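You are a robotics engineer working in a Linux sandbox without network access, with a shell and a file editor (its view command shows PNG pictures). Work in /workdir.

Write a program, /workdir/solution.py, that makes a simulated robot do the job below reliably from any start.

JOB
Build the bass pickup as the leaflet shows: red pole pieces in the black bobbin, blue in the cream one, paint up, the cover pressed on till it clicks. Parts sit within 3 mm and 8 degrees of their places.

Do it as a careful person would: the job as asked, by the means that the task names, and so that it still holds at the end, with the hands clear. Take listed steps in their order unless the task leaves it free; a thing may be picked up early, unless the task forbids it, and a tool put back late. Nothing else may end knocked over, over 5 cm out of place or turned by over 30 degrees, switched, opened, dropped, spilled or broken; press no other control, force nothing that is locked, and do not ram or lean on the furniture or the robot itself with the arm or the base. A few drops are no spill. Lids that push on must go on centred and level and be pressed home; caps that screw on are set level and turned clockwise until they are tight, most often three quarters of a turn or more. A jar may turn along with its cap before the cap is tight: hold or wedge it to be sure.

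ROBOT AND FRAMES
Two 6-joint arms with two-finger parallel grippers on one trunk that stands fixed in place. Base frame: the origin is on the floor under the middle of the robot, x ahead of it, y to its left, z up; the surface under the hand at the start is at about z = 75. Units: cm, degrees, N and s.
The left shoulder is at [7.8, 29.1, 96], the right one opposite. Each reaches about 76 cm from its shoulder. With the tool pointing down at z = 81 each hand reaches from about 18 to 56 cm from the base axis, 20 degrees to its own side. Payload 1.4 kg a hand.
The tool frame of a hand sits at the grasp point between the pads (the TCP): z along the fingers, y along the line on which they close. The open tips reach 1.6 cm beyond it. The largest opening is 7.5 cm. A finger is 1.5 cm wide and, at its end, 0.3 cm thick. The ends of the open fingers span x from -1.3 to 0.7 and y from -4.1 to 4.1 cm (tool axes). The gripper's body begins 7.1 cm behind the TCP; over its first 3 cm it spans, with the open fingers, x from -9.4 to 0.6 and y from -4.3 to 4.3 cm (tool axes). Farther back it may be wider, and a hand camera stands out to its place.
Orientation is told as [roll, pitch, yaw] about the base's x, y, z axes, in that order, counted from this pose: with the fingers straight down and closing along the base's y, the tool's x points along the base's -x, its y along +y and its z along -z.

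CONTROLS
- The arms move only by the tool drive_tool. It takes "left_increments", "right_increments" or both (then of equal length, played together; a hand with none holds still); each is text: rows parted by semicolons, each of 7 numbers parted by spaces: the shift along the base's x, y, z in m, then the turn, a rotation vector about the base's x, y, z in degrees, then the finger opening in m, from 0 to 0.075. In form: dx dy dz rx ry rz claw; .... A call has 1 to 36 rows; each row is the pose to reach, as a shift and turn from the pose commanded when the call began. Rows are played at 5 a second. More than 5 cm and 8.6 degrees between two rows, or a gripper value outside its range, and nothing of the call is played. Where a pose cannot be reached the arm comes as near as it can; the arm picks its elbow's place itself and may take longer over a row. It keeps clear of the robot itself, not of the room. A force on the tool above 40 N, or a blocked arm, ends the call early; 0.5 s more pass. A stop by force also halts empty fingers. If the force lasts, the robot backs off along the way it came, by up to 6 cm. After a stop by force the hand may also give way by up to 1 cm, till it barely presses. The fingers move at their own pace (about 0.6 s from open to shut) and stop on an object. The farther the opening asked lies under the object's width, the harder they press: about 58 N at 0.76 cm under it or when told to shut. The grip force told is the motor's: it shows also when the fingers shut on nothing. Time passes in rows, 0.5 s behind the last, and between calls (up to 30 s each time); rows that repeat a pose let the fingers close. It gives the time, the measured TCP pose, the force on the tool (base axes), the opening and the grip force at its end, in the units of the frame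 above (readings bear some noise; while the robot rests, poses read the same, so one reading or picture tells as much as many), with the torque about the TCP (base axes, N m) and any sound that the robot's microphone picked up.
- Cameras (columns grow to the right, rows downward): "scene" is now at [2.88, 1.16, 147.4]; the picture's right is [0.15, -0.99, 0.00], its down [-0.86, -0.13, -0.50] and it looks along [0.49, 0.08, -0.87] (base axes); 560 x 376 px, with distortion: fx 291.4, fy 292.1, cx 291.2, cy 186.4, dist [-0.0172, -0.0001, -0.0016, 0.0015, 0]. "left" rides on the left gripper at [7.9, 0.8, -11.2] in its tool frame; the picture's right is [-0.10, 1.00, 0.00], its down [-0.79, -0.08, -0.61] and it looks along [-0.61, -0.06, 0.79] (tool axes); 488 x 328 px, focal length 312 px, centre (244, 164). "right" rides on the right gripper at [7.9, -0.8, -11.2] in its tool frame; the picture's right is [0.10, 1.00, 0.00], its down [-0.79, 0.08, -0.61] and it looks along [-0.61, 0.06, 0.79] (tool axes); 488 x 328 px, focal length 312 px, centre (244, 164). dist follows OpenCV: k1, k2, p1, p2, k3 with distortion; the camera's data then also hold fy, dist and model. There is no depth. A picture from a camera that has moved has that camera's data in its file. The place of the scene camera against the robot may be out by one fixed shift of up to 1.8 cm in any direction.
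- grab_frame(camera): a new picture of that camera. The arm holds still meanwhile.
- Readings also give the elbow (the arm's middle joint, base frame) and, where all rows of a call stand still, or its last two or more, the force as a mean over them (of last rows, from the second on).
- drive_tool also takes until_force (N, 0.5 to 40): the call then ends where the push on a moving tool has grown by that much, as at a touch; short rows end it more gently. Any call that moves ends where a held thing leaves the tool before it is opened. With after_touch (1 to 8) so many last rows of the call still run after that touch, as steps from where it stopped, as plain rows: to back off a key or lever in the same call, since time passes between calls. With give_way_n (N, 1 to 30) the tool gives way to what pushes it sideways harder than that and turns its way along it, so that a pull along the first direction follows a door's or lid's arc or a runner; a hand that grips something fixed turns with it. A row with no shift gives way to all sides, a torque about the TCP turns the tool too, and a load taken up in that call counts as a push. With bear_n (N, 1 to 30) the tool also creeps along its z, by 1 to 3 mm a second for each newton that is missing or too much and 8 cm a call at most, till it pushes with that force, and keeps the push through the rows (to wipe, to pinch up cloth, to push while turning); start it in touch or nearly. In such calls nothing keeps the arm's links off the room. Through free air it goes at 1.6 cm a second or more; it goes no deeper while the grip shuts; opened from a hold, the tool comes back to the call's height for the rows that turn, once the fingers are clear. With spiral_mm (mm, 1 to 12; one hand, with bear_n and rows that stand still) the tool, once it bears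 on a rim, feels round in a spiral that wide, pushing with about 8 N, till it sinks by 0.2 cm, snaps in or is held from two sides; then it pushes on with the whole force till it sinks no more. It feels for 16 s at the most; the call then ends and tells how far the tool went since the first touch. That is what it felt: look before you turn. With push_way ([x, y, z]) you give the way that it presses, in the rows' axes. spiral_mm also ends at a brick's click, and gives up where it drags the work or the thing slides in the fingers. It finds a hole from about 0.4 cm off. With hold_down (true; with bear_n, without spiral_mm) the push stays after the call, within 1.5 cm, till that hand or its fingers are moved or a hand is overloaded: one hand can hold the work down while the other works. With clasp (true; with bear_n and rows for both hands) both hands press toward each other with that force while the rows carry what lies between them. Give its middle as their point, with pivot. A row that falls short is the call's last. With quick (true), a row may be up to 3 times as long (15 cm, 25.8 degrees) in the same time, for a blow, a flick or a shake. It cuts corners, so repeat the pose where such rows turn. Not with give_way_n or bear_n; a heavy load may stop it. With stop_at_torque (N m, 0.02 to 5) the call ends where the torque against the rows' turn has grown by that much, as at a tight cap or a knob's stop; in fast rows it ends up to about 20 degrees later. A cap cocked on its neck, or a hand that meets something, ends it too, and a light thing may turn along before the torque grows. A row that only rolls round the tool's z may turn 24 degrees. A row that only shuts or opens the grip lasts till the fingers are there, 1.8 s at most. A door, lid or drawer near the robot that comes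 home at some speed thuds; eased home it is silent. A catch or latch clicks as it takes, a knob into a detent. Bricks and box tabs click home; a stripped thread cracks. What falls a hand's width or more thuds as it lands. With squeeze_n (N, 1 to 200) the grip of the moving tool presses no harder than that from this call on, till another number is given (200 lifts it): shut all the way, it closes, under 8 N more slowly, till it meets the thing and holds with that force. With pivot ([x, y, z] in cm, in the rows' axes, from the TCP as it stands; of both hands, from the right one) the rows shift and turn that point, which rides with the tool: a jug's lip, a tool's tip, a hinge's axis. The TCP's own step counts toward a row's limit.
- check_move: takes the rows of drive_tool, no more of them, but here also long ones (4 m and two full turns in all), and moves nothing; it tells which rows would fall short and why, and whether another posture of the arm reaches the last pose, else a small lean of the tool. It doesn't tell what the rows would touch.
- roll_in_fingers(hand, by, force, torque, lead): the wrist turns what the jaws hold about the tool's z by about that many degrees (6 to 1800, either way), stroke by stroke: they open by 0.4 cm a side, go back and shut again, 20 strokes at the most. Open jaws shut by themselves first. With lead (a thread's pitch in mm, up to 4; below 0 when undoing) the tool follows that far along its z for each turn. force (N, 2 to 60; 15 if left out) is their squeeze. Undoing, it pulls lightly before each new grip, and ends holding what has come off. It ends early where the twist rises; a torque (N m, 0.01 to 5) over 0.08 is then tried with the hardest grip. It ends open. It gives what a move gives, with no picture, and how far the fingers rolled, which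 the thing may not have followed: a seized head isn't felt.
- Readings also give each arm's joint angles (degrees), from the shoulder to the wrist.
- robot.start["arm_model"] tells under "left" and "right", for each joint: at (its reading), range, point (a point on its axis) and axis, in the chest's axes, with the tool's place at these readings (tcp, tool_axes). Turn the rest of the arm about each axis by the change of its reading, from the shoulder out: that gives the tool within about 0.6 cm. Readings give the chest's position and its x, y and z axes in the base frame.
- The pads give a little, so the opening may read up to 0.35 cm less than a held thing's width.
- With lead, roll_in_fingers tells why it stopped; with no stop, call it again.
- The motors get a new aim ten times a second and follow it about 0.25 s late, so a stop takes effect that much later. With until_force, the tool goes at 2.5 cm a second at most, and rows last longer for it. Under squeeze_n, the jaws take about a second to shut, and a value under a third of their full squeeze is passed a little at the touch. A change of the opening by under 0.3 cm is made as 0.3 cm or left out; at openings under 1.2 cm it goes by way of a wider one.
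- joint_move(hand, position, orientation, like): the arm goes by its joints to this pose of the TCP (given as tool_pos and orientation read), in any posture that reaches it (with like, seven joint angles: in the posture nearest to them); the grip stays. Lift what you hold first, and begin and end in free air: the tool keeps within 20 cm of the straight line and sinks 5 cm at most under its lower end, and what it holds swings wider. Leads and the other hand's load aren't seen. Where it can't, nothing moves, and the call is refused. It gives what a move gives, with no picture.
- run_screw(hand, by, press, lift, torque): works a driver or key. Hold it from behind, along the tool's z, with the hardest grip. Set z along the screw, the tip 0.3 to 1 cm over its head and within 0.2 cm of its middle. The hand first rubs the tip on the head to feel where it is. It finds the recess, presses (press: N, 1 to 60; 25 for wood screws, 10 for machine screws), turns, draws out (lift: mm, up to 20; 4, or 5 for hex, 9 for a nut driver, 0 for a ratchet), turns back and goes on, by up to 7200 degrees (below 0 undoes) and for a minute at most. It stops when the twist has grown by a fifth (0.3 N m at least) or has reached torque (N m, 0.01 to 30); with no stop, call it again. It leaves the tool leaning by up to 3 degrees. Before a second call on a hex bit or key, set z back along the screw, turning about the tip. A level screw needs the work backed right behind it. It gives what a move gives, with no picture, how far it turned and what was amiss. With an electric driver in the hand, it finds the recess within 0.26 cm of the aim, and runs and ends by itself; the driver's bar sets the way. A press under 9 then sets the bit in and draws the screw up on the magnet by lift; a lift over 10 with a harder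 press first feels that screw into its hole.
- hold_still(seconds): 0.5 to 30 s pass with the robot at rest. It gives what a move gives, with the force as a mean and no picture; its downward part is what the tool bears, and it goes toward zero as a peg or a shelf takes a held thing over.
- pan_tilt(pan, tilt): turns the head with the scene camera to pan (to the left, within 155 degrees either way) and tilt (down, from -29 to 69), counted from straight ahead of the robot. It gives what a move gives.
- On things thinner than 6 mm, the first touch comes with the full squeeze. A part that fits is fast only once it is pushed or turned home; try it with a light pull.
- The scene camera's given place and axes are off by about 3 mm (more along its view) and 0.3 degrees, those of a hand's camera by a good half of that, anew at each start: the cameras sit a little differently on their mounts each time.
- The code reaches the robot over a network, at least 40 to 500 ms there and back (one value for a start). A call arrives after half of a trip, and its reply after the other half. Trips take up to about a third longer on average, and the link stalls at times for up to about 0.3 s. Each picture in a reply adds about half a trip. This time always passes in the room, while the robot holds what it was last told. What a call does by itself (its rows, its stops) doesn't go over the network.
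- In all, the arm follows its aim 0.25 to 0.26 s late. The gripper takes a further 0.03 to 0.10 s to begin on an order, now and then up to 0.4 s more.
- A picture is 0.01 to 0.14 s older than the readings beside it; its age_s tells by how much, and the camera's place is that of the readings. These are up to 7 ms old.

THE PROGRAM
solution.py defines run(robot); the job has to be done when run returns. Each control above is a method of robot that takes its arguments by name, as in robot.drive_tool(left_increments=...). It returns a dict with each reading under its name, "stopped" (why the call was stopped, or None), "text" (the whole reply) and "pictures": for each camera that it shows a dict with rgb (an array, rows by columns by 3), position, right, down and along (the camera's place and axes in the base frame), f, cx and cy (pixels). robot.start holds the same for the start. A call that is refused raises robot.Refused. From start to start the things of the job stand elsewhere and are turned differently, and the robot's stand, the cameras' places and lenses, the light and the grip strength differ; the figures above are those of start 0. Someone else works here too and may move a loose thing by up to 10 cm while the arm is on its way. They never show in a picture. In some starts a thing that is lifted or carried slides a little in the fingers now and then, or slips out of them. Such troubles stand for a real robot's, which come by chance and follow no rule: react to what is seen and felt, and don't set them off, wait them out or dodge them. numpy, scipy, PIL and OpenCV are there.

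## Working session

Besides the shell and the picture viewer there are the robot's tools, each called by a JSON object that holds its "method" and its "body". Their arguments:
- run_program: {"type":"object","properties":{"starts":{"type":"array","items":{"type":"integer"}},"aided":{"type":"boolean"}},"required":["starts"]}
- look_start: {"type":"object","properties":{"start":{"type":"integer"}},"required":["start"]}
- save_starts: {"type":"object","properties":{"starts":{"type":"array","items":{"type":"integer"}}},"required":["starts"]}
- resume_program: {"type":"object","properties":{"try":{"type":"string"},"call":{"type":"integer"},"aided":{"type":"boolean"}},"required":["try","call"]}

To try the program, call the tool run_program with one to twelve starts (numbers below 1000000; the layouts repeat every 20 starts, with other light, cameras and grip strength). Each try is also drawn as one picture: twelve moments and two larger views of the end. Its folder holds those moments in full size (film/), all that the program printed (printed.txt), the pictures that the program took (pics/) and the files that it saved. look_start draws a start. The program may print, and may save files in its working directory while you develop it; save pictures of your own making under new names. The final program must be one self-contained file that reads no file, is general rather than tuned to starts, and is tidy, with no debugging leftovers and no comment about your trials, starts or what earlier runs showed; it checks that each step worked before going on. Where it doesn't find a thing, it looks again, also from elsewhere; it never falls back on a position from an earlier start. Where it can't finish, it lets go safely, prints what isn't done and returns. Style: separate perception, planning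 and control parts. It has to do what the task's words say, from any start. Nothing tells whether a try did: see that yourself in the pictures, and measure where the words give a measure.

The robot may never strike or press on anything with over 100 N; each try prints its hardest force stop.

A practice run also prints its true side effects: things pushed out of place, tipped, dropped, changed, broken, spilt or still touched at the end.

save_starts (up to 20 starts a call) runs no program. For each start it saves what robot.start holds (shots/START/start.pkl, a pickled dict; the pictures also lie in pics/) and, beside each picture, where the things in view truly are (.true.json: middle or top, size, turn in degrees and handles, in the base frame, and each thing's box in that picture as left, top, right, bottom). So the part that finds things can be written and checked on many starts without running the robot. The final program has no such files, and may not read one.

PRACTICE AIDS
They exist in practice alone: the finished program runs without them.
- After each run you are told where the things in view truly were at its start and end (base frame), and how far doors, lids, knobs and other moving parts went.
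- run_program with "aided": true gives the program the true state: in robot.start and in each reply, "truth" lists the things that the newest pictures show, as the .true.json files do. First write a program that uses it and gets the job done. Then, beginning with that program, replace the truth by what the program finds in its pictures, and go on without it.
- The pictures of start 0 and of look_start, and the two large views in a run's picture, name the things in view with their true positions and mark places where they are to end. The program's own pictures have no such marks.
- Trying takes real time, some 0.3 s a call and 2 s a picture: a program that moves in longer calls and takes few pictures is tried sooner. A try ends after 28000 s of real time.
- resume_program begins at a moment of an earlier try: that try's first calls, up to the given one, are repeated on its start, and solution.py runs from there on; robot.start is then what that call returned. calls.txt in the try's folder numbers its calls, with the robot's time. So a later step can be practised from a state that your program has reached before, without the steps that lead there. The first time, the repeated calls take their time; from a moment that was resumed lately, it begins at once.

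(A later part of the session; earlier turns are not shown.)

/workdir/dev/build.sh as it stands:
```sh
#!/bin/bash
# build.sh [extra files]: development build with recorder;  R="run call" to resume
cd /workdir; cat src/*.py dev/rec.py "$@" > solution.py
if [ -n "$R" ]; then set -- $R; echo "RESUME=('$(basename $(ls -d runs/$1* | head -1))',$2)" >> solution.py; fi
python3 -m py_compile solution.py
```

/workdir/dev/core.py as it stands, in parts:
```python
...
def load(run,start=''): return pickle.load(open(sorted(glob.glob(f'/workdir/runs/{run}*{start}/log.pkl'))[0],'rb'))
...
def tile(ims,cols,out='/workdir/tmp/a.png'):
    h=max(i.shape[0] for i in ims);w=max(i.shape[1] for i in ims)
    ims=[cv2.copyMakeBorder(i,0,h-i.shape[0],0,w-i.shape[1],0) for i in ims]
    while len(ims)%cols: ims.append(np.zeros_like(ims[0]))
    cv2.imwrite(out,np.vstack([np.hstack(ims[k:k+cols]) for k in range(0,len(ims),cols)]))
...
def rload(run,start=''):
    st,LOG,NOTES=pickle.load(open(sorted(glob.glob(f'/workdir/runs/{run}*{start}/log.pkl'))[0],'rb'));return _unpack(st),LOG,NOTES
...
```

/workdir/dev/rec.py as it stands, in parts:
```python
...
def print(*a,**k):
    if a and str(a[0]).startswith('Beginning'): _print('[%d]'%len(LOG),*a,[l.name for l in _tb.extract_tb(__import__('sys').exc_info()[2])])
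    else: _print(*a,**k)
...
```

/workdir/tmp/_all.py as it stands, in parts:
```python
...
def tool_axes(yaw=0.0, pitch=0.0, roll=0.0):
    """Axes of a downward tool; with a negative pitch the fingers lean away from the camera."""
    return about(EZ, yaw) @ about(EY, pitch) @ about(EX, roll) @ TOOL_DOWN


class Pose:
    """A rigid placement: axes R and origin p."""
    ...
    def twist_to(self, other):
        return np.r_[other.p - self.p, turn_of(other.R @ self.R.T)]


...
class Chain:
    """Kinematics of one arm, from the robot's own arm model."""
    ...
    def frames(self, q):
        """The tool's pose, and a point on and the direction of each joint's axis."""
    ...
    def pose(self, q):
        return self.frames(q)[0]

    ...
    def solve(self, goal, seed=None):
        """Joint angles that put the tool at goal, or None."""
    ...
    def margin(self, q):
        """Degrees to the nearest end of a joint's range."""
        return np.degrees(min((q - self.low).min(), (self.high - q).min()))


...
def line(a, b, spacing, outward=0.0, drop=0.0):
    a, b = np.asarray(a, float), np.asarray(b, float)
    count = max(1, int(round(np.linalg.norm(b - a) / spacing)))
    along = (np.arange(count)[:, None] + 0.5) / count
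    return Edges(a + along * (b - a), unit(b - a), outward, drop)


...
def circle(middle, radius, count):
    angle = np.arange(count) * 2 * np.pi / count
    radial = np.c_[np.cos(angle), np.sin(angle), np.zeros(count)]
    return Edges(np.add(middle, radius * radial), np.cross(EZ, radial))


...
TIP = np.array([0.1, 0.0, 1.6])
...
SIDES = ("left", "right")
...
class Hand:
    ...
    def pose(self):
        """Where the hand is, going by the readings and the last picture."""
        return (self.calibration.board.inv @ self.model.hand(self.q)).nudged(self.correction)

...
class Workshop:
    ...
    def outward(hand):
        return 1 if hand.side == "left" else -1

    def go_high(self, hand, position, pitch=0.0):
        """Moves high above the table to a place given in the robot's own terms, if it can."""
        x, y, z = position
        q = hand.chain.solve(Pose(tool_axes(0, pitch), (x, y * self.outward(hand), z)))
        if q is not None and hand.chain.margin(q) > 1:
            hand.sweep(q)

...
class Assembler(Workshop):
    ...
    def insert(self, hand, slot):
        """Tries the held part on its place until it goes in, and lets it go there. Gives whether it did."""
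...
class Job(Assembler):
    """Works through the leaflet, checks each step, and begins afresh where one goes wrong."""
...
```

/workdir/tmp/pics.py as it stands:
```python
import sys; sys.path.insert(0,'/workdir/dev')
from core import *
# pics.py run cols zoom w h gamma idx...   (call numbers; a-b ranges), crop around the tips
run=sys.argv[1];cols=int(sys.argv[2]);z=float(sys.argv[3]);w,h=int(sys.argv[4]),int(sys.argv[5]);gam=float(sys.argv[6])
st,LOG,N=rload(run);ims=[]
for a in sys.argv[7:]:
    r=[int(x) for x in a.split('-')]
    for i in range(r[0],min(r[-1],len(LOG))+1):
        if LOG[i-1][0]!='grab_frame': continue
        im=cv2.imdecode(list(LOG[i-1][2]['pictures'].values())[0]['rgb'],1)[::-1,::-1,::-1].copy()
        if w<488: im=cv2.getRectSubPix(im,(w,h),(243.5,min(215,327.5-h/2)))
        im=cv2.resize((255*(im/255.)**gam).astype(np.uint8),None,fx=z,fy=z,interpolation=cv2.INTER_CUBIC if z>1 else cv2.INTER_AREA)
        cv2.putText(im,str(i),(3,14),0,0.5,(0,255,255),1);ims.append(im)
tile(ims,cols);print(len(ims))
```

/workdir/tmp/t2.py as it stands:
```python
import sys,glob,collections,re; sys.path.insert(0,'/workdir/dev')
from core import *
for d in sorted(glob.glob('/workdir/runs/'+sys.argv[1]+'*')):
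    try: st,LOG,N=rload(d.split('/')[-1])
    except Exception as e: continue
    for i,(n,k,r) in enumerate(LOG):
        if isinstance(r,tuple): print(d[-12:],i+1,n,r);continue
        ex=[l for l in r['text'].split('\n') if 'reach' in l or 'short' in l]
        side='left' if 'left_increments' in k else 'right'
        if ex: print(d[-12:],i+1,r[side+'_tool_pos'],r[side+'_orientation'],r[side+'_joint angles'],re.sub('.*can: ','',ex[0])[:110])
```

```bash
cd /workdir && cat > dev/x_cm.py <<'E'
def experiment(robot):
    job=Job(robot);h=job.hands[0]
    def rows(poses):
        out=[]
        for p in poses:
            t=h.command.twist_to(p);out.append(' '.join('%.6f'%v for v in (*t[:3]/100,*np.degrees(t[3:]),0.03)))
        return ';'.join(out)
    P=lambda x,y,z,yaw,pitch=0:Pose(tool_axes(yaw,pitch),(x,y,z))
    for ps in ([P(30,30,80,0)],[P(18,36,77,20)],[P(30,30,80,0),P(18,36,77,20),P(30,30,80,0),P(14,30,90,0),P(40,30,80,0)],
        [P(x,30,78,0) for x in np.arange(30,12,-1.)],[P(x,30,85,0) for x in np.arange(30,12,-1.)],[P(x,30,85,0) for x in np.arange(12,30,1.)]):
        t=_time.time();r=robot.check_move(left_increments=rows(ps));print(_time.time()-t,{k:v for k,v in r.items() if k!='pictures'})
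E
dev/build.sh dev/x_cm.py
```

```text
(no output)
```

{"method": "run_program", "body": {"starts": [0]}}

```text
start 0: the program ran to its end; ended at 2 s after 6 calls; force stops 0; side effects: none; picture: runs/022_start0/film.png
truly, at the start (base frame, cm): wound bobbin middle [29.4, 22.7, 76.6], turned -90.0 degrees; pole piece middle [26.9, 30.5, 77.0], turned 100.0 degrees; pole piece middle [41.4, 26.6, 76.1], turned -142.0 degrees; pole piece middle [24.2, 14.9, 77.0], turned -175.0 degrees; wound bobbin middle [23.1, 37.5, 76.2], turned 108.0 degrees; pole piece middle [31.6, -19.3, 76.1], turned -46.0 degrees; pole piece middle [23.4, 9.0, 77.0], turned 75.0 degrees; pole piece middle [20.9, -20.0, 76.1], turned 56.0 degrees; pole piece middle [24.7, -16.9, 77.0], turned -112.0 degrees; pickup cover middle [33.2, -8.5, 77.0], turned -90.0 degrees; pickup baseplate middle [29.2, 8.0, 76.9], turned -90.0 degrees; pickup work board middle [29.2, 8.0, 75.9], turned -90.0 degrees; pickup leaflet middle [49.6, -0.4, 88.1], turned -92.0 degrees; paper roll middle [47.5, 25.5, 77.8], turned 180.0 degrees; staple strip middle [48.0, 34.0, 75.5], turned -90.0 degrees; pencil middle [54.0, 42.5, 75.3], turned -90.0 degrees
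truly, at the end (base frame, cm): wound bobbin middle [29.4, 22.7, 76.6], turned -90.0 degrees; pole piece middle [26.9, 30.5, 77.0], turned 100.0 degrees; pole piece middle [41.4, 26.6, 76.1], turned -142.0 degrees; pole piece middle [24.2, 14.9, 77.0], turned -175.0 degrees; wound bobbin middle [23.1, 37.5, 76.2], turned 108.0 degrees; pole piece middle [31.6, -19.3, 76.1], turned -46.0 degrees; pole piece middle [23.4, 9.0, 77.0], turned 75.0 degrees; pole piece middle [20.9, -20.0, 76.1], turned 56.0 degrees; pole piece middle [24.7, -16.9, 77.0], turned -112.0 degrees; pickup cover middle [33.2, -8.5, 77.0], turned -90.0 degrees; pickup baseplate middle [29.2, 8.0, 76.9], turned -90.0 degrees; pickup work board middle [29.2, 8.0, 75.9], turned -90.0 degrees; pickup leaflet middle [49.6, -0.4, 88.1], turned -92.0 degrees; paper roll middle [47.5, 25.5, 77.8], turned 180.0 degrees; staple strip middle [48.0, 34.0, 75.5], turned -90.0 degrees; pencil middle [54.0, 42.5, 75.3], turned -90.0 degrees
0.32248973846435547 {'stopped': None, 'text': 'every row is in reach', 'every row is in reach': ''}
0.2599608898162842 {'stopped': None, 'text': "left hand would fall short: row 1 (row 1: the arm would meet the robot's body; short by 11.5 cm and 8.0 degrees; no clear posture reaches the last pose from here; it does with the tool turned by [-10.0, 28.0, 0.0] degrees about the base axes)", 'left hand would fall short': "row 1 (row 1: the arm would meet the robot's body; short by 11.5 cm and 8.0 degrees; no clear posture reaches the last pose from here; it does with the tool turned by [-10.0, 28.0, 0.0] degrees about the base axes)"}
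0.3346216678619385 {'stopped': None, 'text': "left hand would fall short: row 2, 4, 5 (row 2: the arm would meet the robot's body; short by 2.3 cm and 3.0 degrees; another posture of the arm reaches the last pose)", 'left hand would fall short': "row 2, 4, 5 (row 2: the arm would meet the robot's body; short by 2.3 cm and 3.0 degrees; another posture of the arm reaches the last pose)"}
0.2949399948120117 {'stopped': None, 'text': "left hand would fall short: row 11, 12, 13, 14, 15, 16, 17, 18 (row 11: the arm would meet the robot's body; short by 0.4 cm and 0.0 degrees; no clear posture reaches the last pose from here)", 'left hand would fall short': "row 11, 12, 13, 14, 15, 16, 17, 18 (row 11: the arm would meet the robot's body; short by 0.4 cm and 0.0 degrees; no clear posture reaches the last pose from here)"}
0.2900886535644531 {'stopped': None, 'text': "left hand would fall short: row 9, 10, 11, 12, 13, 14, 15, 16, 17, 18 (row 9: the arm would meet the robot's body; short by 0.8 cm and 0.0 degrees; no clear posture reaches the last pose from here)", 'left hand would fall short': "row 9, 10, 11, 12, 13, 14, 15, 16, 17, 18 (row 9: the arm would meet the robot's body; short by 0.8 cm and 0.0 degrees; no clear posture reaches the last pose from here)"}
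0.34659719467163086 {'stopped': None, 'text': "left hand would fall short: row 1, 2, 3, 4, 5, 6, 7, 8, 9, 10, 11, 12, 13, 14, 15, 16, 17, 18 (row 1: the arm would meet the robot's body; short by 10.0 cm and 0.0 degrees; another posture of the arm reaches the last pose)", 'left hand would fall short': "row 1, 2, 3, 4, 5, 6, 7, 8, 9, 10, 11, 12, 13, 14, 15, 16, 17, 18 (row 1: the arm would meet the robot's body; short by 10.0 cm and 0.0 degrees; another posture of the arm reaches the last pose)"}
```

```bash
cd /workdir && cat > dev/x_cm.py <<'E'
def experiment(robot):
    job=Job(robot);rng=np.random.default_rng(1);out=[]
    for h in job.hands: job.go_high(h,(22,42,100))
    for h,count in zip(job.hands,(1000,350)):
        s=job.outward(h);job.go_high(h,(32,28,90))
        def rows(poses,w):
            o=[]
            for p in poses:
                t=h.command.twist_to(p);o.append(' '.join('%.6f'%v for v in (*t[:3]/100,*np.degrees(t[3:]),w)))
            return ';'.join(o)
        n=0
        while n<count:
            y=s*(rng.uniform(-8,52) if rng.random()<0.5 else rng.uniform(20,45));z=rng.uniform(75,83) if rng.random()<0.6 else rng.uniform(83,100)
            az=np.degrees(np.arctan2(y-30*s,14));yaw=az+rng.uniform(-110,110);pitch=rng.uniform(-45,40);w=rng.choice([0,0.023,0.075])
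            R=tool_axes(yaw,pitch);ps=[];qs=[];q=None
            for x in np.arange(36,6,-1.):
                p=Pose(R,(x,y,z));q=h.chain.solve(p,q)
                if q is None or h.chain.margin(q)<1:
                    if ps: break
                    q=None;continue
                ps.append(p);qs.append(q)
            if len(ps)<6 or ps[0].p[0]<27 or ps[-1].p[0]>24: continue
            pre=[h.chain.pose(h.q+(qs[0]-h.q)*k) for k in (0.25,0.5,0.75)]
            try: r=robot._r.check_move(**{h.side+'_increments':rows(pre+ps,w)})
            except robot.Refused as e: print(e);continue
            n+=1;out.append((h.side,y,z,yaw,pitch,w,[p.p[0] for p in ps],qs,r['text']))
        job.go_high(h,(22,42,100))
    pickle.dump(out,open('cm.pkl','wb'))
E
dev/build.sh dev/x_cm.py; python3 - <<'E'
import json,glob
for f in glob.glob('/workdir/shots/0/**/*.true.json',recursive=True):
    print(f,[(t['name'][:4],t['centre']) for t in json.load(open(f)) if 'pole' in t['name']] if isinstance(json.load(open(f)),list) else list(json.load(open(f))))
E
```

```text
/workdir/shots/0/pics/000_scene.true.json ['time_s', 'things']
/workdir/shots/0/pics/000_right.true.json ['time_s', 'things']
/workdir/shots/0/pics/000_left.true.json ['time_s', 'things']
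```

{"method": "run_program", "body": {"starts": [0]}}

```text
start 0: the program ran to its end; ended at 496 s after 1356 calls; force stops 0; side effects: none; picture: runs/023_start0/film.png
truly, at the start (base frame, cm): wound bobbin middle [29.4, 22.7, 76.6], turned -90.0 degrees; pole piece middle [26.9, 30.5, 77.0], turned 100.0 degrees; pole piece middle [41.4, 26.6, 76.1], turned -142.0 degrees; pole piece middle [24.2, 14.9, 77.0], turned -175.0 degrees; wound bobbin middle [23.1, 37.5, 76.2], turned 108.0 degrees; pole piece middle [31.6, -19.3, 76.1], turned -46.0 degrees; pole piece middle [23.4, 9.0, 77.0], turned 75.0 degrees; pole piece middle [20.9, -20.0, 76.1], turned 56.0 degrees; pole piece middle [24.7, -16.9, 77.0], turned -112.0 degrees; pickup cover middle [33.2, -8.5, 77.0], turned -90.0 degrees; pickup baseplate middle [29.2, 8.0, 76.9], turned -90.0 degrees; pickup work board middle [29.2, 8.0, 75.9], turned -90.0 degrees; pickup leaflet middle [49.6, -0.4, 88.1], turned -92.0 degrees; paper roll middle [47.5, 25.5, 77.8], turned 180.0 degrees; staple strip middle [48.0, 34.0, 75.5], turned -90.0 degrees; pencil middle [54.0, 42.5, 75.3], turned -90.0 degrees
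truly, at the end (base frame, cm): wound bobbin middle [29.4, 22.7, 76.6], turned -90.0 degrees; pole piece middle [26.9, 30.5, 77.0], turned 100.0 degrees; pole piece middle [41.4, 26.6, 76.1], turned -142.0 degrees; pole piece middle [24.2, 14.9, 77.0], turned -175.0 degrees; wound bobbin middle [23.1, 37.5, 76.2], turned 108.0 degrees; pole piece middle [31.6, -19.3, 76.1], turned -46.0 degrees; pole piece middle [20.9, -20.0, 76.1], turned 56.0 degrees; pole piece middle [24.7, -16.9, 77.0], turned -112.0 degrees; pickup cover middle [33.2, -8.5, 77.0], turned -90.0 degrees; staple strip middle [48.0, 34.0, 75.5], turned -90.0 degrees; paper roll middle [47.5, 25.5, 77.8], turned 180.0 degrees; letter middle [51.8, -40.0, 75.2], turned -178.0 degrees; letter middle [51.8, -40.0, 75.1], turned -180.0 degrees; pencil middle [54.0, 42.5, 75.3], turned -90.0 degrees; wad of receipts middle [33.0, -72.0, 75.4], turned -76.0 degrees; label cassette middle [52.0, 57.0, 77.4], turned -90.0 degrees
```

```bash
cd /workdir && cat > tmp/cm1.py <<'E'
import sys,re,pickle,collections; sys.path.insert(0,'/workdir/dev')
from core import *
D=pickle.load(open('/workdir/runs/023_start0/cm.pkl','rb'));st,_,_=rload('023_start0')
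rows=[];c=collections.Counter()
for side,y,z,yaw,pitch,w,xs,qs,text in D:
    m=re.search(r'\(row (\d+): ([^;]*); short by ([\d.]+) cm and ([\d.]+)',text)
    if not m: c['free']+=1;rows.append((side,y,z,yaw,pitch,w,xs[-1],qs[-1],False));continue
    k=int(m[1])-4;c[m[2],k<1]+=1
    if k<1 or 'body' not in m[2]: continue
    d=min(float(m[3]),1.3);q=qs[k]+(qs[k-1]-qs[k])*d
    rows.append((side,y,z,yaw,pitch,w,xs[k]+d,q,True))
print(c);pickle.dump(rows,open('/workdir/tmp/cm_rows.pkl','wb'))
import matplotlib;matplotlib.use('Agg');import matplotlib.pyplot as plt
E
python3 tmp/cm1.py; sed -n 1,60p dev/core.py
```

```text
Counter({("the arm would meet the robot's body", False): 1173, 'free': 177})
import glob,pickle,sys,time
import numpy as np,cv2
_src=''.join(open(f).read() for f in sorted(glob.glob('/workdir/src/*.py')))
open('/workdir/tmp/_all.py','w').write(_src)
exec(compile(_src,'/workdir/tmp/_all.py','exec'))
np.set_printoptions(suppress=True,linewidth=170,precision=3)
def load(run,start=''): return pickle.load(open(sorted(glob.glob(f'/workdir/runs/{run}*{start}/log.pkl'))[0],'rb'))
def draw(pic,sets,z=3,gam=1.):
    im=(255*(np.clip(pic.rgb[:,:,::-1],0,255)/255)**gam).astype(np.uint8)
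    im=cv2.resize(im,None,fx=z,fy=z,interpolation=cv2.INTER_CUBIC)
    for pts,col in sets:
        for u in pts: cv2.circle(im,tuple(np.round(np.clip((u+.5)*z-.5,-1e4,1e4)).astype(int)),1 if z>1.5 else 0,col,-1)
    return im[::-1,::-1].copy()
def tile(ims,cols,out='/workdir/tmp/a.png'):
    h=max(i.shape[0] for i in ims);w=max(i.shape[1] for i in ims)
    ims=[cv2.copyMakeBorder(i,0,h-i.shape[0],0,w-i.shape[1],0) for i in ims]
    while len(ims)%cols: ims.append(np.zeros_like(ims[0]))
    cv2.imwrite(out,np.vstack([np.hstack(ims[k:k+cols]) for k in range(0,len(ims),cols)]))
def _unpack(r):
    if isinstance(r,tuple): return r
    r=dict(r);r['pictures']={c:dict(p,rgb=cv2.imdecode(p['rgb'],1)) for c,p in r['pictures'].items()};return r
def rload(run,start=''):
    st,LOG,NOTES=pickle.load(open(sorted(glob.glob(f'/workdir/runs/{run}*{start}/log.pkl'))[0],'rb'));return _unpack(st),LOG,NOTES
class End(Exception): pass
class Replay:
    class Refused(Exception): pass
    def __init__(s,run,start='',stop=None): s.start,s.LOG,s.NOTES=rload(run,start);s.i=0;s.stop=stop or len(s.LOG)
    def __getattr__(s,n):
        def g(**k):
            if s.i>=s.stop: raise End()
            m,kk,r=s.LOG[s.i];s.i+=1
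            if m!=n: raise End(f'diverged at {s.i}: {n} vs {m}')
            if isinstance(r,tuple): raise s.Refused(r[1])
            return _unpack(r)
        return g
def looks(run):
    D=pickle.load(open(f'/workdir/tmp/looks_{run}.pkl','rb'))
    def get(n):
        rgb,clear,f,c,R,p,sc=D[n]
        P=Picture(dict(rgb=rgb,f=f,cx=c[0]+.5,cy=c[1]+.5,right=R[:,0],down=R[:,1],along=R[:,2],position=p));P.clear=clear;P.parts=[]
        for k,col,R,p,fitted in sc: P.parts.append(Part(k,col,Pose(R,p)));P.parts[-1].fitted=fitted
        return P
    get.keys=sorted(D);return get
tw=lambda t:np.round(np.r_[t[:3]*10,np.degrees(t[3:])],1)Traceback (most recent call last):
  File "/workdir/tmp/cm1.py", line 13, in <module>
    import matplotlib;matplotlib.use('Agg');import matplotlib.pyplot as plt
    ^^^^^^^^^^^^^^^^^
ModuleNotFoundError: No module named 'matplotlib'
```

```bash
cd /workdir && cat > tmp/cm2.py <<'E'
import sys,re,pickle,collections; sys.path.insert(0,'/workdir/dev')
from core import *
rows=pickle.load(open('/workdir/tmp/cm_rows.pkl','rb'))
def P(r): return Pose(tool_axes(r[3],r[4]),(r[6],r[1],r[2]))
ims=[]
for name,pt in (('tip',TIP),('cam',np.array([7.9,0,-11.2])),('body',np.array([0,0,-9.]))):
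  for view in ('xy','xz'):
    im=np.full((480,400,3),255,np.uint8)
    for g in range(0,45,5): cv2.line(im,(g*10,0),(g*10,480),(220,220,220),1)
    for r in rows:
        if not r[8]: continue
        s=1 if r[0]=='left' else -1
        p=P(r)(pt)*[1,s,1]
        u=(p[0]*10,(p[1]+15)*6.5) if view=='xy' else (p[0]*10,(115-p[2])*10)
        v=(p[2]-74)/36 if view=='xy' else abs(p[1]-30)/30
        col=cv2.applyColorMap(np.uint8([[np.clip(v,0,1)*255]]),cv2.COLORMAP_JET)[0,0]
        cv2.circle(im,(int(u[0]),int(u[1])),2,[int(x) for x in col],-1)
    cv2.putText(im,name+view,(300,20),0,.6,0);ims.append(im)
tile([ims[k] for k in (0,2,4,1,3,5)],3)
E
python3 tmp/cm2.py
```

```text
(no output)
```

View /workdir/tmp/a.png

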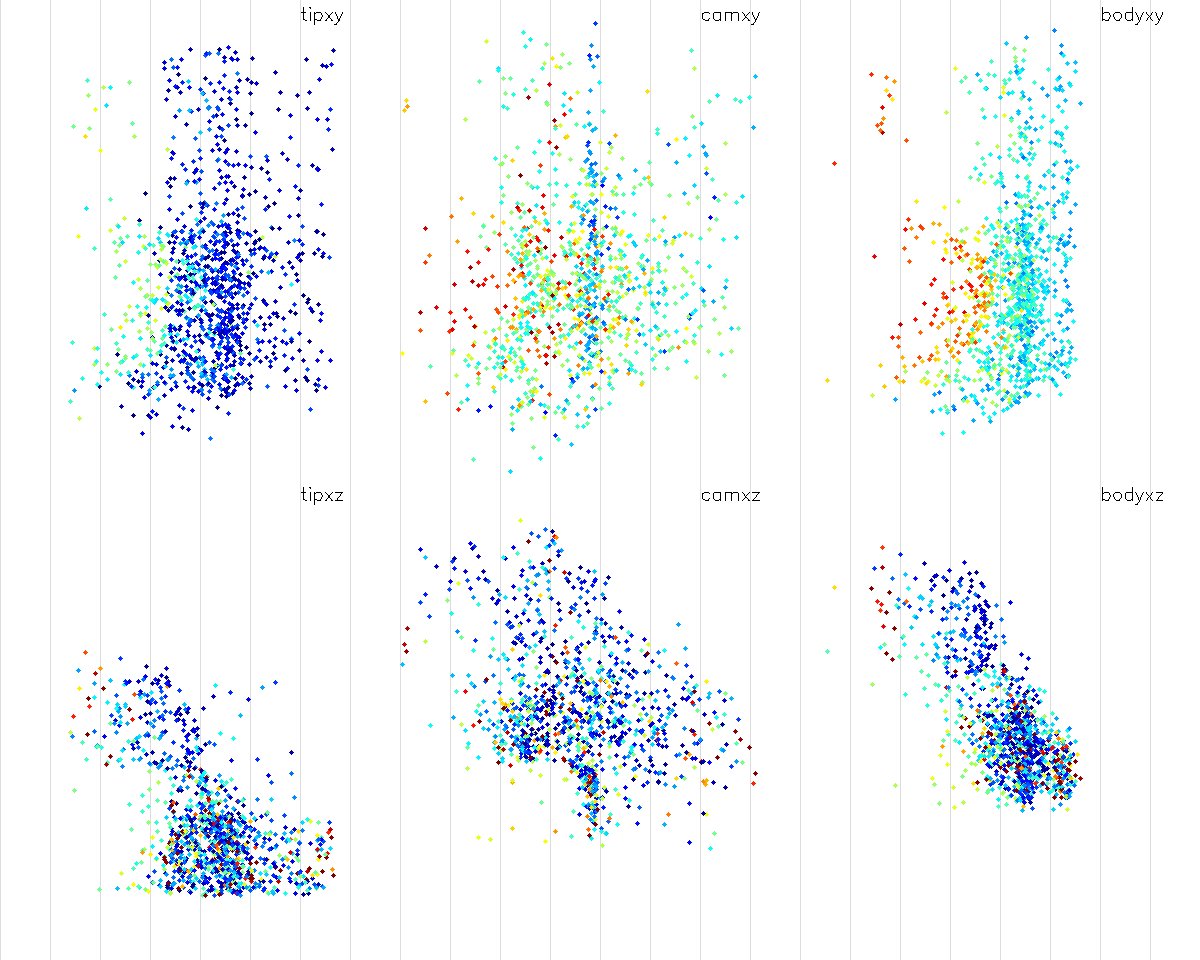

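```bash
cd /workdir && cat > tmp/cm3.py <<'E'
import sys,re,pickle,collections; sys.path.insert(0,'/workdir/dev')
from core import *
rows=pickle.load(open('/workdir/tmp/cm_rows.pkl','rb'));st,_,_=rload('023_start0')
ch={s:Chain(st,s) for s in SIDES}
S=np.array([1 if r[0]=='left' else -1 for r in rows]);hit=np.array([r[8] for r in rows]);W=np.array([r[5]*100 for r in rows])
R=np.array([tool_axes(r[3],r[4]) for r in rows]);p=np.array([(r[6],r[1],r[2]) for r in rows])
J=np.array([ch[r[0]].frames(r[7])[1] for r in rows])
def seg(P,a,b):
    d=b-a;t=np.clip(((P-a)*d).sum(-1)/(d*d).sum(-1),0,1);return np.linalg.norm(P-a-t[...,None]*d,axis=-1)
def dist(x,detail=False,dx=0):
    X0,Z0,Y0,rb,zb,rs,ru=x[:7];sp=x[7:].reshape(-1,4);out=[]
    for k,(a,b,c,r) in enumerate(sp):
        for s in (1,-1):
            loc=np.c_[np.full(len(p),a),s*(b+(W/2 if k<NF else 0*W)),np.full(len(p),c)]
            P=p+np.einsum('nij,nj->ni',R,loc)+[dx,0,0]
            o=np.c_[P[:,0]-X0,np.abs(P[:,1])-Y0,P[:,2]-Z0];deck=np.linalg.norm(np.maximum(o,0),axis=1)+np.minimum(o.max(1),0)
            base=seg(P,J[:,0]*[1,1,0]+[0,0,70],J[:,0]*[1,1,0]+[0,0,zb])-rb
            sh=np.linalg.norm(P-J[:,1],axis=1)-rs
            up=seg(P,J[:,1],J[:,2])-ru
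            out.append(np.array([deck,base,sh,up])-r)
    out=np.array(out)
    return out if detail else out.min((0,1))
def res(x):
    d=dist(x);return np.r_[np.where(hit,d,np.minimum(d,0)),(x-x0)*0.05]
NF=1
x0=np.r_[16,84.5,40,4,92,4,3, 0,0,1,1.,  7.9,0.8,-11.2,3, 0,5,-8,2.5, -8,2,-7,2, 0,0,-14,4, -4,2,-4,2, 5,0,-14,3]
r=optimize.least_squares(res,x0,loss='soft_l1',f_scale=0.3,max_nfev=60);x=r.x
print(x[:7]);print(x[7:].reshape(-1,4));d=dist(x);print(np.percentile(d[hit],[0,1,5,25,50,75,95,99,100]),np.sort(d[~hit])[:8])
o=dist(x,True).reshape(-1,len(p))[:,hit].argmin(0);print(sorted(collections.Counter((int(k//8),int(k%4)) for k in o).items()))
for i in np.argsort(-d*hit)[:15]: print(rows[i][0],np.round(rows[i][1:7],1),round(d[i],1))
E
python3 tmp/cm3.py
```

```text
[14.802 85.407 42.132  2.813 92.     3.263  2.267]
[[  0.88    1.316   2.971   0.191]
 [  9.264   1.238 -12.659   2.284]
 [ -0.645   4.539  -5.68    3.625]
 [ -6.988   3.34   -6.693   4.927]
 [  1.846  -6.18  -17.432   0.04 ]
 [ -0.489   3.676  -0.163   2.855]
 [  3.252  -1.712 -16.4     1.923]]
[-3.674 -1.509 -0.743 -0.193  0.011  0.201  0.65   2.062  9.493] [-0.764 -0.642 -0.631 -0.537 -0.423 -0.42  -0.42  -0.405]
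[((0, 0), 69), ((1, 0), 130), ((1, 1), 17), ((1, 2), 54), ((1, 3), 22), ((2, 0), 378), ((2, 2), 81), ((3, 0), 157), ((3, 2), 7), ((4, 2), 5), ((5, 0), 216), ((5, 2), 29), ((6, 2), 8)]
left [   5.8   99.3 -119.4    3.3    0.1    8.5] 9.5
left [   1.8   97.3 -163.6    7.1    0.1    9.3] 8.8
right [ -8.4  97.4  16.9 -41.1   0.    9.1] 8.8
left [  -1.9   95.7 -148.5   20.     0.     9.8] 7.4
left [   7.8   95.6 -167.4   35.9    0.    15.8] 6.6
left [  5.7  95.   19.9 -32.6   0.1  12.7] 6.4
left [  -0.4   94.7 -158.7   -1.3    0.     8.8] 6.2
left [   4.7   93.9 -160.7    6.2    0.1    8.7] 5.4
left [  -2.5   93.5 -169.6   23.6    0.    12.2] 5.2
left [   4.5   93.  -138.1   -5.3    0.     7.4] 4.4
left [  3.9  92.5   8.8 -28.9   0.   12.6] 3.9
left [  -2.7   91.2 -160.8   -4.4    0.     8.8] 2.5
right [-21.5  82.   -1.2 -25.    0.1  23.4] 1.9
left [ 39.6  80.9   5.7 -19.7   0.   21.3] 1.6
left [ 42.7  89.8 128.4  14.2   0.1   9.8] 1.6
```

```bash
cd /workdir && cat > tmp/cm3.py <<'E'
import sys,re,pickle,collections; sys.path.insert(0,'/workdir/dev')
from core import *
rows=pickle.load(open('/workdir/tmp/cm_rows.pkl','rb'));st,_,_=rload('023_start0')
rows=[r for r in rows if not(abs(r[1])<9 and r[2]>90)]
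ch={s:Chain(st,s) for s in SIDES}
S=np.array([1 if r[0]=='left' else -1 for r in rows]);hit=np.array([r[8] for r in rows]);W=np.array([r[5]*100 for r in rows])
R=np.array([tool_axes(r[3],r[4]) for r in rows]);p=np.array([(r[6],r[1],r[2]) for r in rows])
J=np.array([ch[r[0]].frames(r[7])[1] for r in rows])
def seg(P,a,b):
    d=b-a;t=np.clip(((P-a)*d).sum(-1)/(d*d).sum(-1),0,1);return np.linalg.norm(P-a-t[...,None]*d,axis=-1)
def dist(x,detail=False):
    X0,Z0,Y0,rb,zb,rs,ru=x[:7];sp=x[7:].reshape(-1,5)
    loc=np.zeros((len(sp),2,len(p),3));loc[...,0]=sp[:,0,None,None];loc[...,2]=sp[:,2,None,None]
    loc[...,1]=(sp[:,1,None,None]+sp[:,4,None,None]*W/2)*np.array([1,-1])[:,None]
    P=p+np.einsum('nij,ksnj->ksni',R,loc)
    o=np.stack([P[...,0]-X0,np.abs(P[...,1])-Y0,P[...,2]-Z0],-1);deck=np.linalg.norm(np.maximum(o,0),axis=-1)+np.minimum(o.max(-1),0)
    base=seg(P,J[:,0]*[1,1,0]+[0,0,70],J[:,0]*[1,1,0]+[0,0,zb])-rb
    sh=np.linalg.norm(P-J[:,1],axis=-1)-rs
    up=seg(P,J[:,1],J[:,2])-ru
    out=(np.stack([deck,base,sh,up],2)-sp[:,3,None,None,None]).reshape(-1,4,len(p))
    return out if detail else out.min((0,1))
def res(x):
    d=dist(x);return np.r_[np.where(hit,d,np.minimum(d,0)),(x-x0)*0.08]
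x00=np.r_[15,85,42,4,92,4,3, 0.5,0.3,1.5,1.2,1,  9.5,2,-12.5,2,0, 6.5,2,-10,2,0, 0.5,6,-7,2,0, -8.5,4,-7,2,0, 0.6,2,-4,1.5,1, -8,0.5,-7,2,1, 0,0,-14,4,0, -4.5,.3,-3.5,1.5,1, -9,4,-10,2,0]
rng=np.random.default_rng(0);best=None
for t in range(5):
    x0=x00;xs=x00+rng.normal(size=len(x00))*0.5*(t>0)*np.r_[np.ones(7),np.tile([1,1,1,1,.3],10)]
    r=optimize.least_squares(res,xs,loss='soft_l1',f_scale=0.2,max_nfev=40);print(r.cost)
    if best is None or r.cost<best.cost: best=r
x=best.x
print(x[:7]);print(x[7:].reshape(-1,5));d=dist(x);print(np.percentile(d[hit],[0,1,5,25,50,75,95,99,100]),np.sort(d[~hit])[:8])
o=dist(x,True).reshape(-1,len(p))[:,hit].argmin(0);print(sorted(collections.Counter((int(k//8),int(k%4)) for k in o).items()))
for i in np.argsort(-np.abs(d)*hit)[:10]: print(rows[i][0],np.round(rows[i][1:7],2),round(d[i],1))
E
time python3 tmp/cm3.py
```

```text
34.87978593537126
39.58296605471946
34.68799398747176
35.38949056374343
42.817595968388055
[15.472 85.654 42.609  3.404 91.998  3.917  2.908]
[[ -0.243   3.649   0.661   1.794   0.023]
 [  9.464   1.273 -12.683   1.416   0.083]
 [  7.907   1.288  -9.996   0.638  -0.724]
 [  0.029   5.413  -5.813   1.935   0.006]
 [ -6.289   4.616  -6.116   2.817  -0.019]
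 [  0.074   4.647  -3.212   1.799   0.004]
 [ -8.      0.502  -6.999   2.      1.   ]
 [  0.961  -2.842 -16.592   2.755   1.163]
 [ -3.507   2.034  -6.001   5.207   0.012]
 [ -8.826   5.466  -6.103   1.761   0.02 ]]
[-2.813 -1.468 -0.726 -0.123  0.004  0.132  0.471  0.877  1.667] [-0.837 -0.582 -0.412 -0.322 -0.213 -0.183 -0.116 -0.088]
[((0, 0), 240), ((0, 2), 13), ((1, 0), 115), ((1, 1), 14), ((1, 2), 51), ((1, 3), 20), ((2, 0), 26), ((2, 2), 7), ((3, 0), 276), ((3, 2), 52), ((4, 0), 43), ((4, 2), 1), ((5, 0), 79), ((5, 2), 32), ((7, 2), 14), ((8, 0), 64), ((8, 2), 21), ((9, 0), 93)]
left [40.46 75.35 69.13 35.62  0.   12.1 ] -2.8
left [15.05 75.28 12.58 35.78  0.08 15.5 ] -2.8
left [18.9  75.53  1.4  33.54  0.02 14.9 ] -2.6
left [43.81 75.73  6.83 27.24  0.   14.7 ] -2.2
left [ 36.7   76.03 -14.8   34.64   0.08  16.2 ] -2.2
left [20.44 75.61 23.46 35.15  0.08 17.  ] -1.9
right [-43.12  76.21   2.85 -30.37   0.08  29.8 ] -1.7
left [33.57 76.65 -0.14 29.02  0.   15.7 ] -1.7
left [ 42.72  89.82 128.4   14.21   0.08   9.8 ] 1.7
right [-27.44  94.26  27.18 -42.88   0.    23.9 ] -1.7
real	1m1.690s
user	1m8.621s
sys	0m8.757s
```

```bash
cd /workdir && cat > tmp/cm4.py <<'E'
import sys,re,pickle,collections; sys.path.insert(0,'/workdir/dev')
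from core import *
rows=pickle.load(open('/workdir/tmp/cm_rows.pkl','rb'));st,_,_=rload('023_start0')
rows=[r for r in rows if not(abs(r[1])<9 and r[2]>90)]
ch={s:Chain(st,s) for s in SIDES}
hit=np.array([r[8] for r in rows])
R=np.array([tool_axes(r[3],r[4]) for r in rows]);p=np.array([(r[6],r[1],r[2]) for r in rows])
J=np.array([ch[r[0]].frames(r[7])[1] for r in rows])
def seg(P,a,b):
    d=b-a;t=np.clip(((P-a)*d).sum(-1)/(d*d).sum(-1),0,1);return np.linalg.norm(P-a-t[...,None]*d,axis=-1)
def outline(x):
    c=x.reshape(-1,3);pairs=[(0,1),(1,2),(2,3),(0,3),(3,4),(5,6),(2,5)]
    pts=np.vstack([c]+[c[a]+(c[b]-c[a])*s for a,b in pairs for s in (1/3,2/3)])
    pts=np.vstack([pts,pts*[1,-1,1],c*[1,0,1]]);return pts
def dist(x,detail=False):
    X0,Z0,Zb,Y0,m,rb,zb,ru=x[:8];pts=outline(x[8:])
    P=p+np.einsum('nij,kj->kni',R,pts)
    o=np.stack([P[...,0]-X0,np.abs(P[...,1])-Y0,np.abs(P[...,2]-(Z0+Zb)/2)-(Z0-Zb)/2],-1);deck=np.linalg.norm(np.maximum(o,0),axis=-1)+np.minimum(o.max(-1),0)
    base=seg(P,J[:,0]*[1,1,0]+[0,0,85],J[:,0]*[1,1,0]+[0,0,zb])-rb
    up=seg(P,J[:,1],J[:,2])-ru
    out=np.stack([deck,base,up],1)-m
    return out if detail else out.min((0,1))
def res(x):
    d=dist(x);return np.r_[np.where(hit,d,np.minimum(d,0)),(x-x0)*0.1]
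x0=np.r_[15,85,78,42,2,4,94,3,  0.2,4,1.5, 0.6,5,-3.5, 0.6,5.5,-7, -9,5.5,-6.5, -9,4,-10, 7,1.5,-9.5, 9.5,1.5,-13]
rng=np.random.default_rng(0);best=None
for t in range(3):
    r=optimize.least_squares(res,x0+rng.normal(size=len(x0))*0.5*(t>0),loss='soft_l1',f_scale=0.2,max_nfev=40);print(r.cost)
    if best is None or r.cost<best.cost: best=r
x=best.x
print(x[:8]);print(x[8:].reshape(-1,3));d=dist(x);print(np.percentile(d[hit],[0,1,5,25,50,75,95,99,100]),np.sort(d[~hit])[:8])
for i in np.argsort(-np.abs(d)*hit)[:14]: print(rows[i][0],np.round(rows[i][1:7],2),round(d[i],1))
E
time python3 tmp/cm4.py
```

```text
28.84617642552908
29.294660130153325
29.07982896833682
[17.267 87.38  78.077 44.099 -0.721  5.351 94.     5.653]
[[  0.599   3.821   1.574]
 [  0.658   6.115  -5.783]
 [ -1.836   6.341  -7.468]
 [ -8.973   6.178  -5.367]
 [ -8.954   5.812  -7.764]
 [  8.353  -1.414 -11.271]
 [  9.588   1.618 -13.193]]
[-1.667 -1.166 -0.497 -0.109  0.002  0.115  0.461  1.117  2.145] [-0.513 -0.355 -0.282 -0.162 -0.126 -0.096 -0.072 -0.06 ]
left [  -6.6    76.22 -139.79   38.85    0.02   29.8 ] 2.1
right [-21.46  82.    -1.18 -24.98   0.08  23.4 ] 2.0
left [ 39.6   80.91   5.7  -19.71   0.02  21.3 ] 1.9
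left [ 24.07  83.07  12.31 -30.95   0.08  24.4 ] 1.8
left [ 42.72  89.82 128.4   14.21   0.08   9.8 ] 1.8
left [40.54 89.56 -0.59 34.86  0.   10.6 ] 1.7
right [-33.44  90.64  -1.    34.91   0.    11.4 ] -1.7
right [-21.    84.91  -5.49 -32.5    0.08  21.  ] 1.6
right [-30.16  82.44  24.09   0.27   0.    19.2 ] -1.6
right [-29.49  85.74 -32.48 -34.84   0.02  21.4 ] 1.5
left [35.84 93.04 23.54  4.79  0.   11.4 ] -1.5
right [-27.44  94.26  27.18 -42.88   0.    23.9 ] -1.4
left [ 23.68  78.57 -52.14 -30.7    0.08  25.6 ] -1.4
left [ 26.29  86.34  14.91 -31.22   0.08  20.8 ] 1.3
real	0m40.833s
user	0m45.106s
sys	0m5.970s
```

```bash
cd /workdir && for s in 3 9 6; do echo == $s; grep "PLAN\|Beginning\|UNSAFE" runs/021_start$s/printed.txt | cut -c1-170 | head -24; python3 tmp/t2.py 021_start$s | head -3 | cut -c1-220; done 2>/dev/null
```

```text
== 3
[43] PLAN black bobbin [ 4.55 25.79  0.6 ] True left 0.72 yaw -19 pitch 0 roll 0 3.6
[65] PLAN cream bobbin [ 0.83 16.53  0.6 ] True left 4.27 yaw 90 pitch 0 roll 0 3.6
[84] PLAN red pole [ 5.67 20.06  1.05] True left 3.45 yaw -3 pitch -10 roll 0 2.3
[105] PLAN red pole [-8.52 22.04  1.05] True left 3.09 yaw -1 pitch 0 roll 0 2.3
[126] PLAN red pole [-7.31 26.95  0.05] True left 8.04 yaw 9 pitch 0 roll 0 2.3
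[153] PLAN red pole [11.67 11.95 -0.53] False left 17.36 yaw 2 pitch -28 roll 0 2.3
[158] Beginning afresh: the red pole isn't where it was. ['work', 'assemble', 'fill', 'take', 'pick', 'track']
[231] PLAN red pole [11.69 11.97 -0.53] False left 18.4 yaw 3 pitch -31 roll 0 2.3
[236] Beginning afresh: the red pole isn't where it was. ['work', 'assemble', 'fill', 'take', 'pick', 'track']
[309] PLAN red pole [11.68 11.97 -0.53] False left 20.6 yaw 4 pitch -40 roll 0 2.3
[314] Beginning afresh: the red pole isn't where it was. ['work', 'assemble', 'fill', 'take', 'pick', 'track']
[386] PLAN red pole [11.69 11.93 -0.53] False left 20.48 yaw 4 pitch -28 roll 0 2.3
[391] Beginning afresh: the red pole isn't where it was. ['work', 'assemble', 'fill', 'take', 'pick', 'track']
[466] PLAN red pole [11.71 11.97 -0.53] False left 25.11 yaw 3 pitch -28 roll 0 2.3
[471] Beginning afresh: the red pole isn't where it was. ['work', 'assemble', 'fill', 'take', 'pick', 'track']
[542] PLAN red pole [11.68 11.94 -0.53] False left 24.78 yaw 4 pitch -34 roll 0 2.3
[547] Beginning afresh: the red pole isn't where it was. ['work', 'assemble', 'fill', 'take', 'pick', 'track']
[619] PLAN red pole [11.69 11.93 -0.53] False left 21.86 yaw 4 pitch -31 roll 0 2.3
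[624] Beginning afresh: the red pole isn't where it was. ['work', 'assemble', 'fill', 'take', 'pick', 'track']
[686] PLAN red pole [11.7  11.96 -0.53] False left 21.85 yaw 4 pitch -37 roll 0 2.3
[691] Beginning afresh: the red pole isn't where it was. ['work', 'assemble', 'fill', 'take', 'pick', 'track']
[753] PLAN red pole [11.69 11.97 -0.53] False left 20.65 yaw 3 pitch -40 roll 0 2.3
[758] Beginning afresh: the red pole isn't where it was. ['work', 'assemble', 'fill', 'take', 'pick', 'track']
[820] PLAN red pole [11.7  11.97 -0.53] False left 19.2 yaw 4 pitch -31 roll 0 2.3
== 9
[43] PLAN black bobbin [ 1.57 15.28  0.6 ] True left 4.51 yaw 51 pitch 0 roll 0 3.6
[71] PLAN cream bobbin [-1.23 27.1   0.41] True left 5.59 yaw -74 pitch -10 roll -2 3.6
[92] PLAN red pole [-9.68  8.05  1.05] True right 9.87 yaw 62 pitch 0 roll 0 2.3
[114] PLAN red pole [11.71 21.46  0.05] True left 8.28 yaw -15 pitch -20 roll 0 2.3
[142] PLAN red pole [-8.84 24.05  1.05] True left 4.06 yaw -23 pitch 0 roll 0 2.3
[163] PLAN red pole [-7.91 28.28  0.05] True left 2.68 yaw -11 pitch 0 roll 0 2.3
[184] PLAN blue pole [-12.1   -0.15   0.05] True right 10.61 yaw 29 pitch 0 roll 0 2.3
[210] PLAN blue pole [  5.36 -25.81   1.05] True right 1.14 yaw 4 pitch 0 roll 0 2.3
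[231] PLAN blue pole [ -3.87 -29.84   0.05] True right 1.84 yaw -4 pitch 0 roll 0 2.3
[258] PLAN blue pole [-11.95 -11.54  -0.53] False left 38.54 yaw -179 pitch 38 roll 0 2.3
[262] Beginning afresh: the blue pole isn't where it was. ['work', 'assemble', 'fill', 'take', 'pick', 'track']
[327] PLAN blue pole [-11.95 -11.54  -0.53] False left 40.88 yaw -179 pitch 38 roll 0 2.3
[331] Beginning afresh: the blue pole isn't where it was. ['work', 'assemble', 'fill', 'take', 'pick', 'track']
[364] Beginning afresh: the left hand can't reach there. ['work', 'assemble', 'audit', 'seat', 'press', 'descend', 'commands_for']
[445] PLAN blue pole [-11.95 -11.53  -0.53] False left 40.18 yaw 0 pitch -43 roll 0 2.3
[449] Beginning afresh: the blue pole isn't where it was. ['work', 'assemble', 'fill', 'take', 'pick', 'track']
[517] PLAN blue pole [-11.95 -11.53  -0.53] False left 43.23 yaw -179 pitch 38 roll 0 2.3
[522] Beginning afresh: the blue pole isn't where it was. ['work', 'assemble', 'fill', 'take', 'pick', 'track']
[545] Beginning afresh: the left hand can't reach there. ['work', 'assemble', 'audit', 'seat', 'press', 'descend', 'commands_for']
[610] PLAN blue pole [-11.94 -11.53  -0.53] False left 41.33 yaw 1 pitch -43 roll 0 2.3
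[615] Beginning afresh: the blue pole isn't where it was. ['work', 'assemble', 'fill', 'take', 'pick', 'track']
[686] PLAN blue pole [-11.95 -11.52  -0.53] False right 44.59 yaw -179 pitch 38 roll 0 2.3
[689] Beginning afresh: the right hand can't reach there. ['work', 'assemble', 'fill', 'take', 'pick', 'descend', 'commands_for']
[772] PLAN blue pole [-1.72  0.82  2.35] False right 21.97 yaw 20 pitch -1 roll 0 1.7
s/021_start9 257 [21.79, -13.06, 84.21] [3.1, 8.0, 107.3] [58.1, 13.1, 0.0, 125.3, 49.2, 94.0, -48.7] row 13 (row 13: the arm would meet the robot's body; short by 0.2 cm and 8.0 degrees)
s/021_start9 260 [20.62, 3.49, 85.51] [7.3, 22.3, -120.3] [77.6, 29.2, 0.0, 104.8, 57.6, 110.4, -42.1] row 21 (row 21: the arm would meet the robot's body; short by 1.4 cm and 4.0 degrees)
s/021_start9 261 [20.53, 3.37, 85.46] [7.8, 22.6, -121.0] [78.1, 29.2, 0.0, 105.1, 57.2, 111.0, -42.4] row 3 (row 3: the arm would meet the robot's body; short by 0.5 cm and 1.0 degrees)
== 6
[43] PLAN black bobbin [ 0.21 17.22  0.6 ] True left 2.25 yaw 8 pitch 0 roll 0 3.6
[65] PLAN cream bobbin [-2.24 30.79 -0.4 ] True left 3.96 yaw -9 pitch 0 roll 0 3.6
[84] PLAN red pole [5.47 6.94 1.05] True left 6.83 yaw -26 pitch -10 roll 0 2.3
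[105] PLAN red pole [-11.31  15.48   0.05] True left 7.89 yaw -10 pitch -10 roll 0 2.3
[128] PLAN red pole [ 8.19 23.55  1.05] True left 2.44 yaw -4 pitch 0 roll 0 2.3
[147] PLAN red pole [-8.32 23.83  1.05] True left 2.14 yaw -6 pitch 0 roll 0 2.3
[168] PLAN blue pole [-11.69 -17.9    0.05] True right 10.39 yaw 29 pitch -20 roll 0 2.3
[190] PLAN blue pole [ -9.58 -24.74   1.05] True right 8.98 yaw 16 pitch -20 roll 0 2.3
[211] PLAN blue pole [ -9.1  -28.37   0.05] True right 4.93 yaw 9 pitch -10 roll 0 2.3
[238] PLAN blue pole [  2.89 -27.56  -0.53] False right 29.08 yaw -88 pitch 38 roll 0 2.3
[254] Beginning afresh: the blue pole isn't in the fingers as it should be. ['work', 'assemble', 'fill', 'set_down', 'look', 'measure_grasp']
[315] PLAN blue pole [-8.21 -2.46  0.47] False left 37.64 yaw -90 pitch -43 roll 0 2.3
[337] PLAN blue pole [-8.5   4.97  1.05] True left 9.11 yaw -38 pitch 0 roll 0 2.3
[364] PLAN black cover [  4.03 -16.52   1.05] True right 12.68 yaw 90 pitch -20 roll 0 6.6
```

```bash
cd /workdir && python3 tmp/pics.py 021_start3 3 1.6 260 200 0.7 150-158 && cp tmp/a.png tmp/b.png && python3 tmp/pics.py 021_start6 4 2 160 130 0.7 240-254 && python3 - <<'E'
import cv2,numpy as np
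a,b=cv2.imread('/workdir/tmp/b.png'),cv2.imread('/workdir/tmp/a.png');w=max(a.shape[1],b.shape[1])
cv2.imwrite('/workdir/tmp/a.png',np.vstack([cv2.copyMakeBorder(i,0,0,0,w-i.shape[1],0) for i in (a,b)]))
E
sed -n '/^\[238\]/,/^\[254\] Beg/p' runs/021_start6/printed.txt | cut -c1-160
```

```text
4
7
[238] inspected blue pole [  2.89 -27.56  -0.53] [ 0.09 -0.1  -0.33] 90 [ 0.04 -1.   -0.  ] 0.83
[238] PLAN blue pole [  2.89 -27.56  -0.53] False right 29.08 yaw -88 pitch 38 roll 0 2.3
[241] track [-2.8 -0.   0.  -0.  -0.  -0.6] 64 80 0.77
[243] track [ 0.1  0.3  0.  -0.  -0.  -1.2] 62 80 0.7
[243] pick error [-0.22  0.52  1.6 ] lag 1.55
[245] track [ 1.  -0.   0.  -0.  -0.   0.4] 67 80 0.73
[245] pick error [-0.11  0.34  1.5 ] lag 2.66
[247] track [-1.6 -0.1  0.  -0.   0.   0. ] 65 80 0.74
[247] pick error [0.67 0.12 0.06] lag 3.68
[251] set down [ 7.09 -7.55  2.14] 6 pitch -51.79
[254] grasp SLID [ 5.9  0.1  7.  -0.1 -7.8  0.3] 46 51 0.11 12 28 [ 5.9  0.1  7.  -0.1 -7.8  0.3] 0.82
[254] Beginning afresh: the blue pole isn't in the fingers as it should be. ['work', 'assemble', 'fill', 'set_down', 'look', 'measure_grasp']
```

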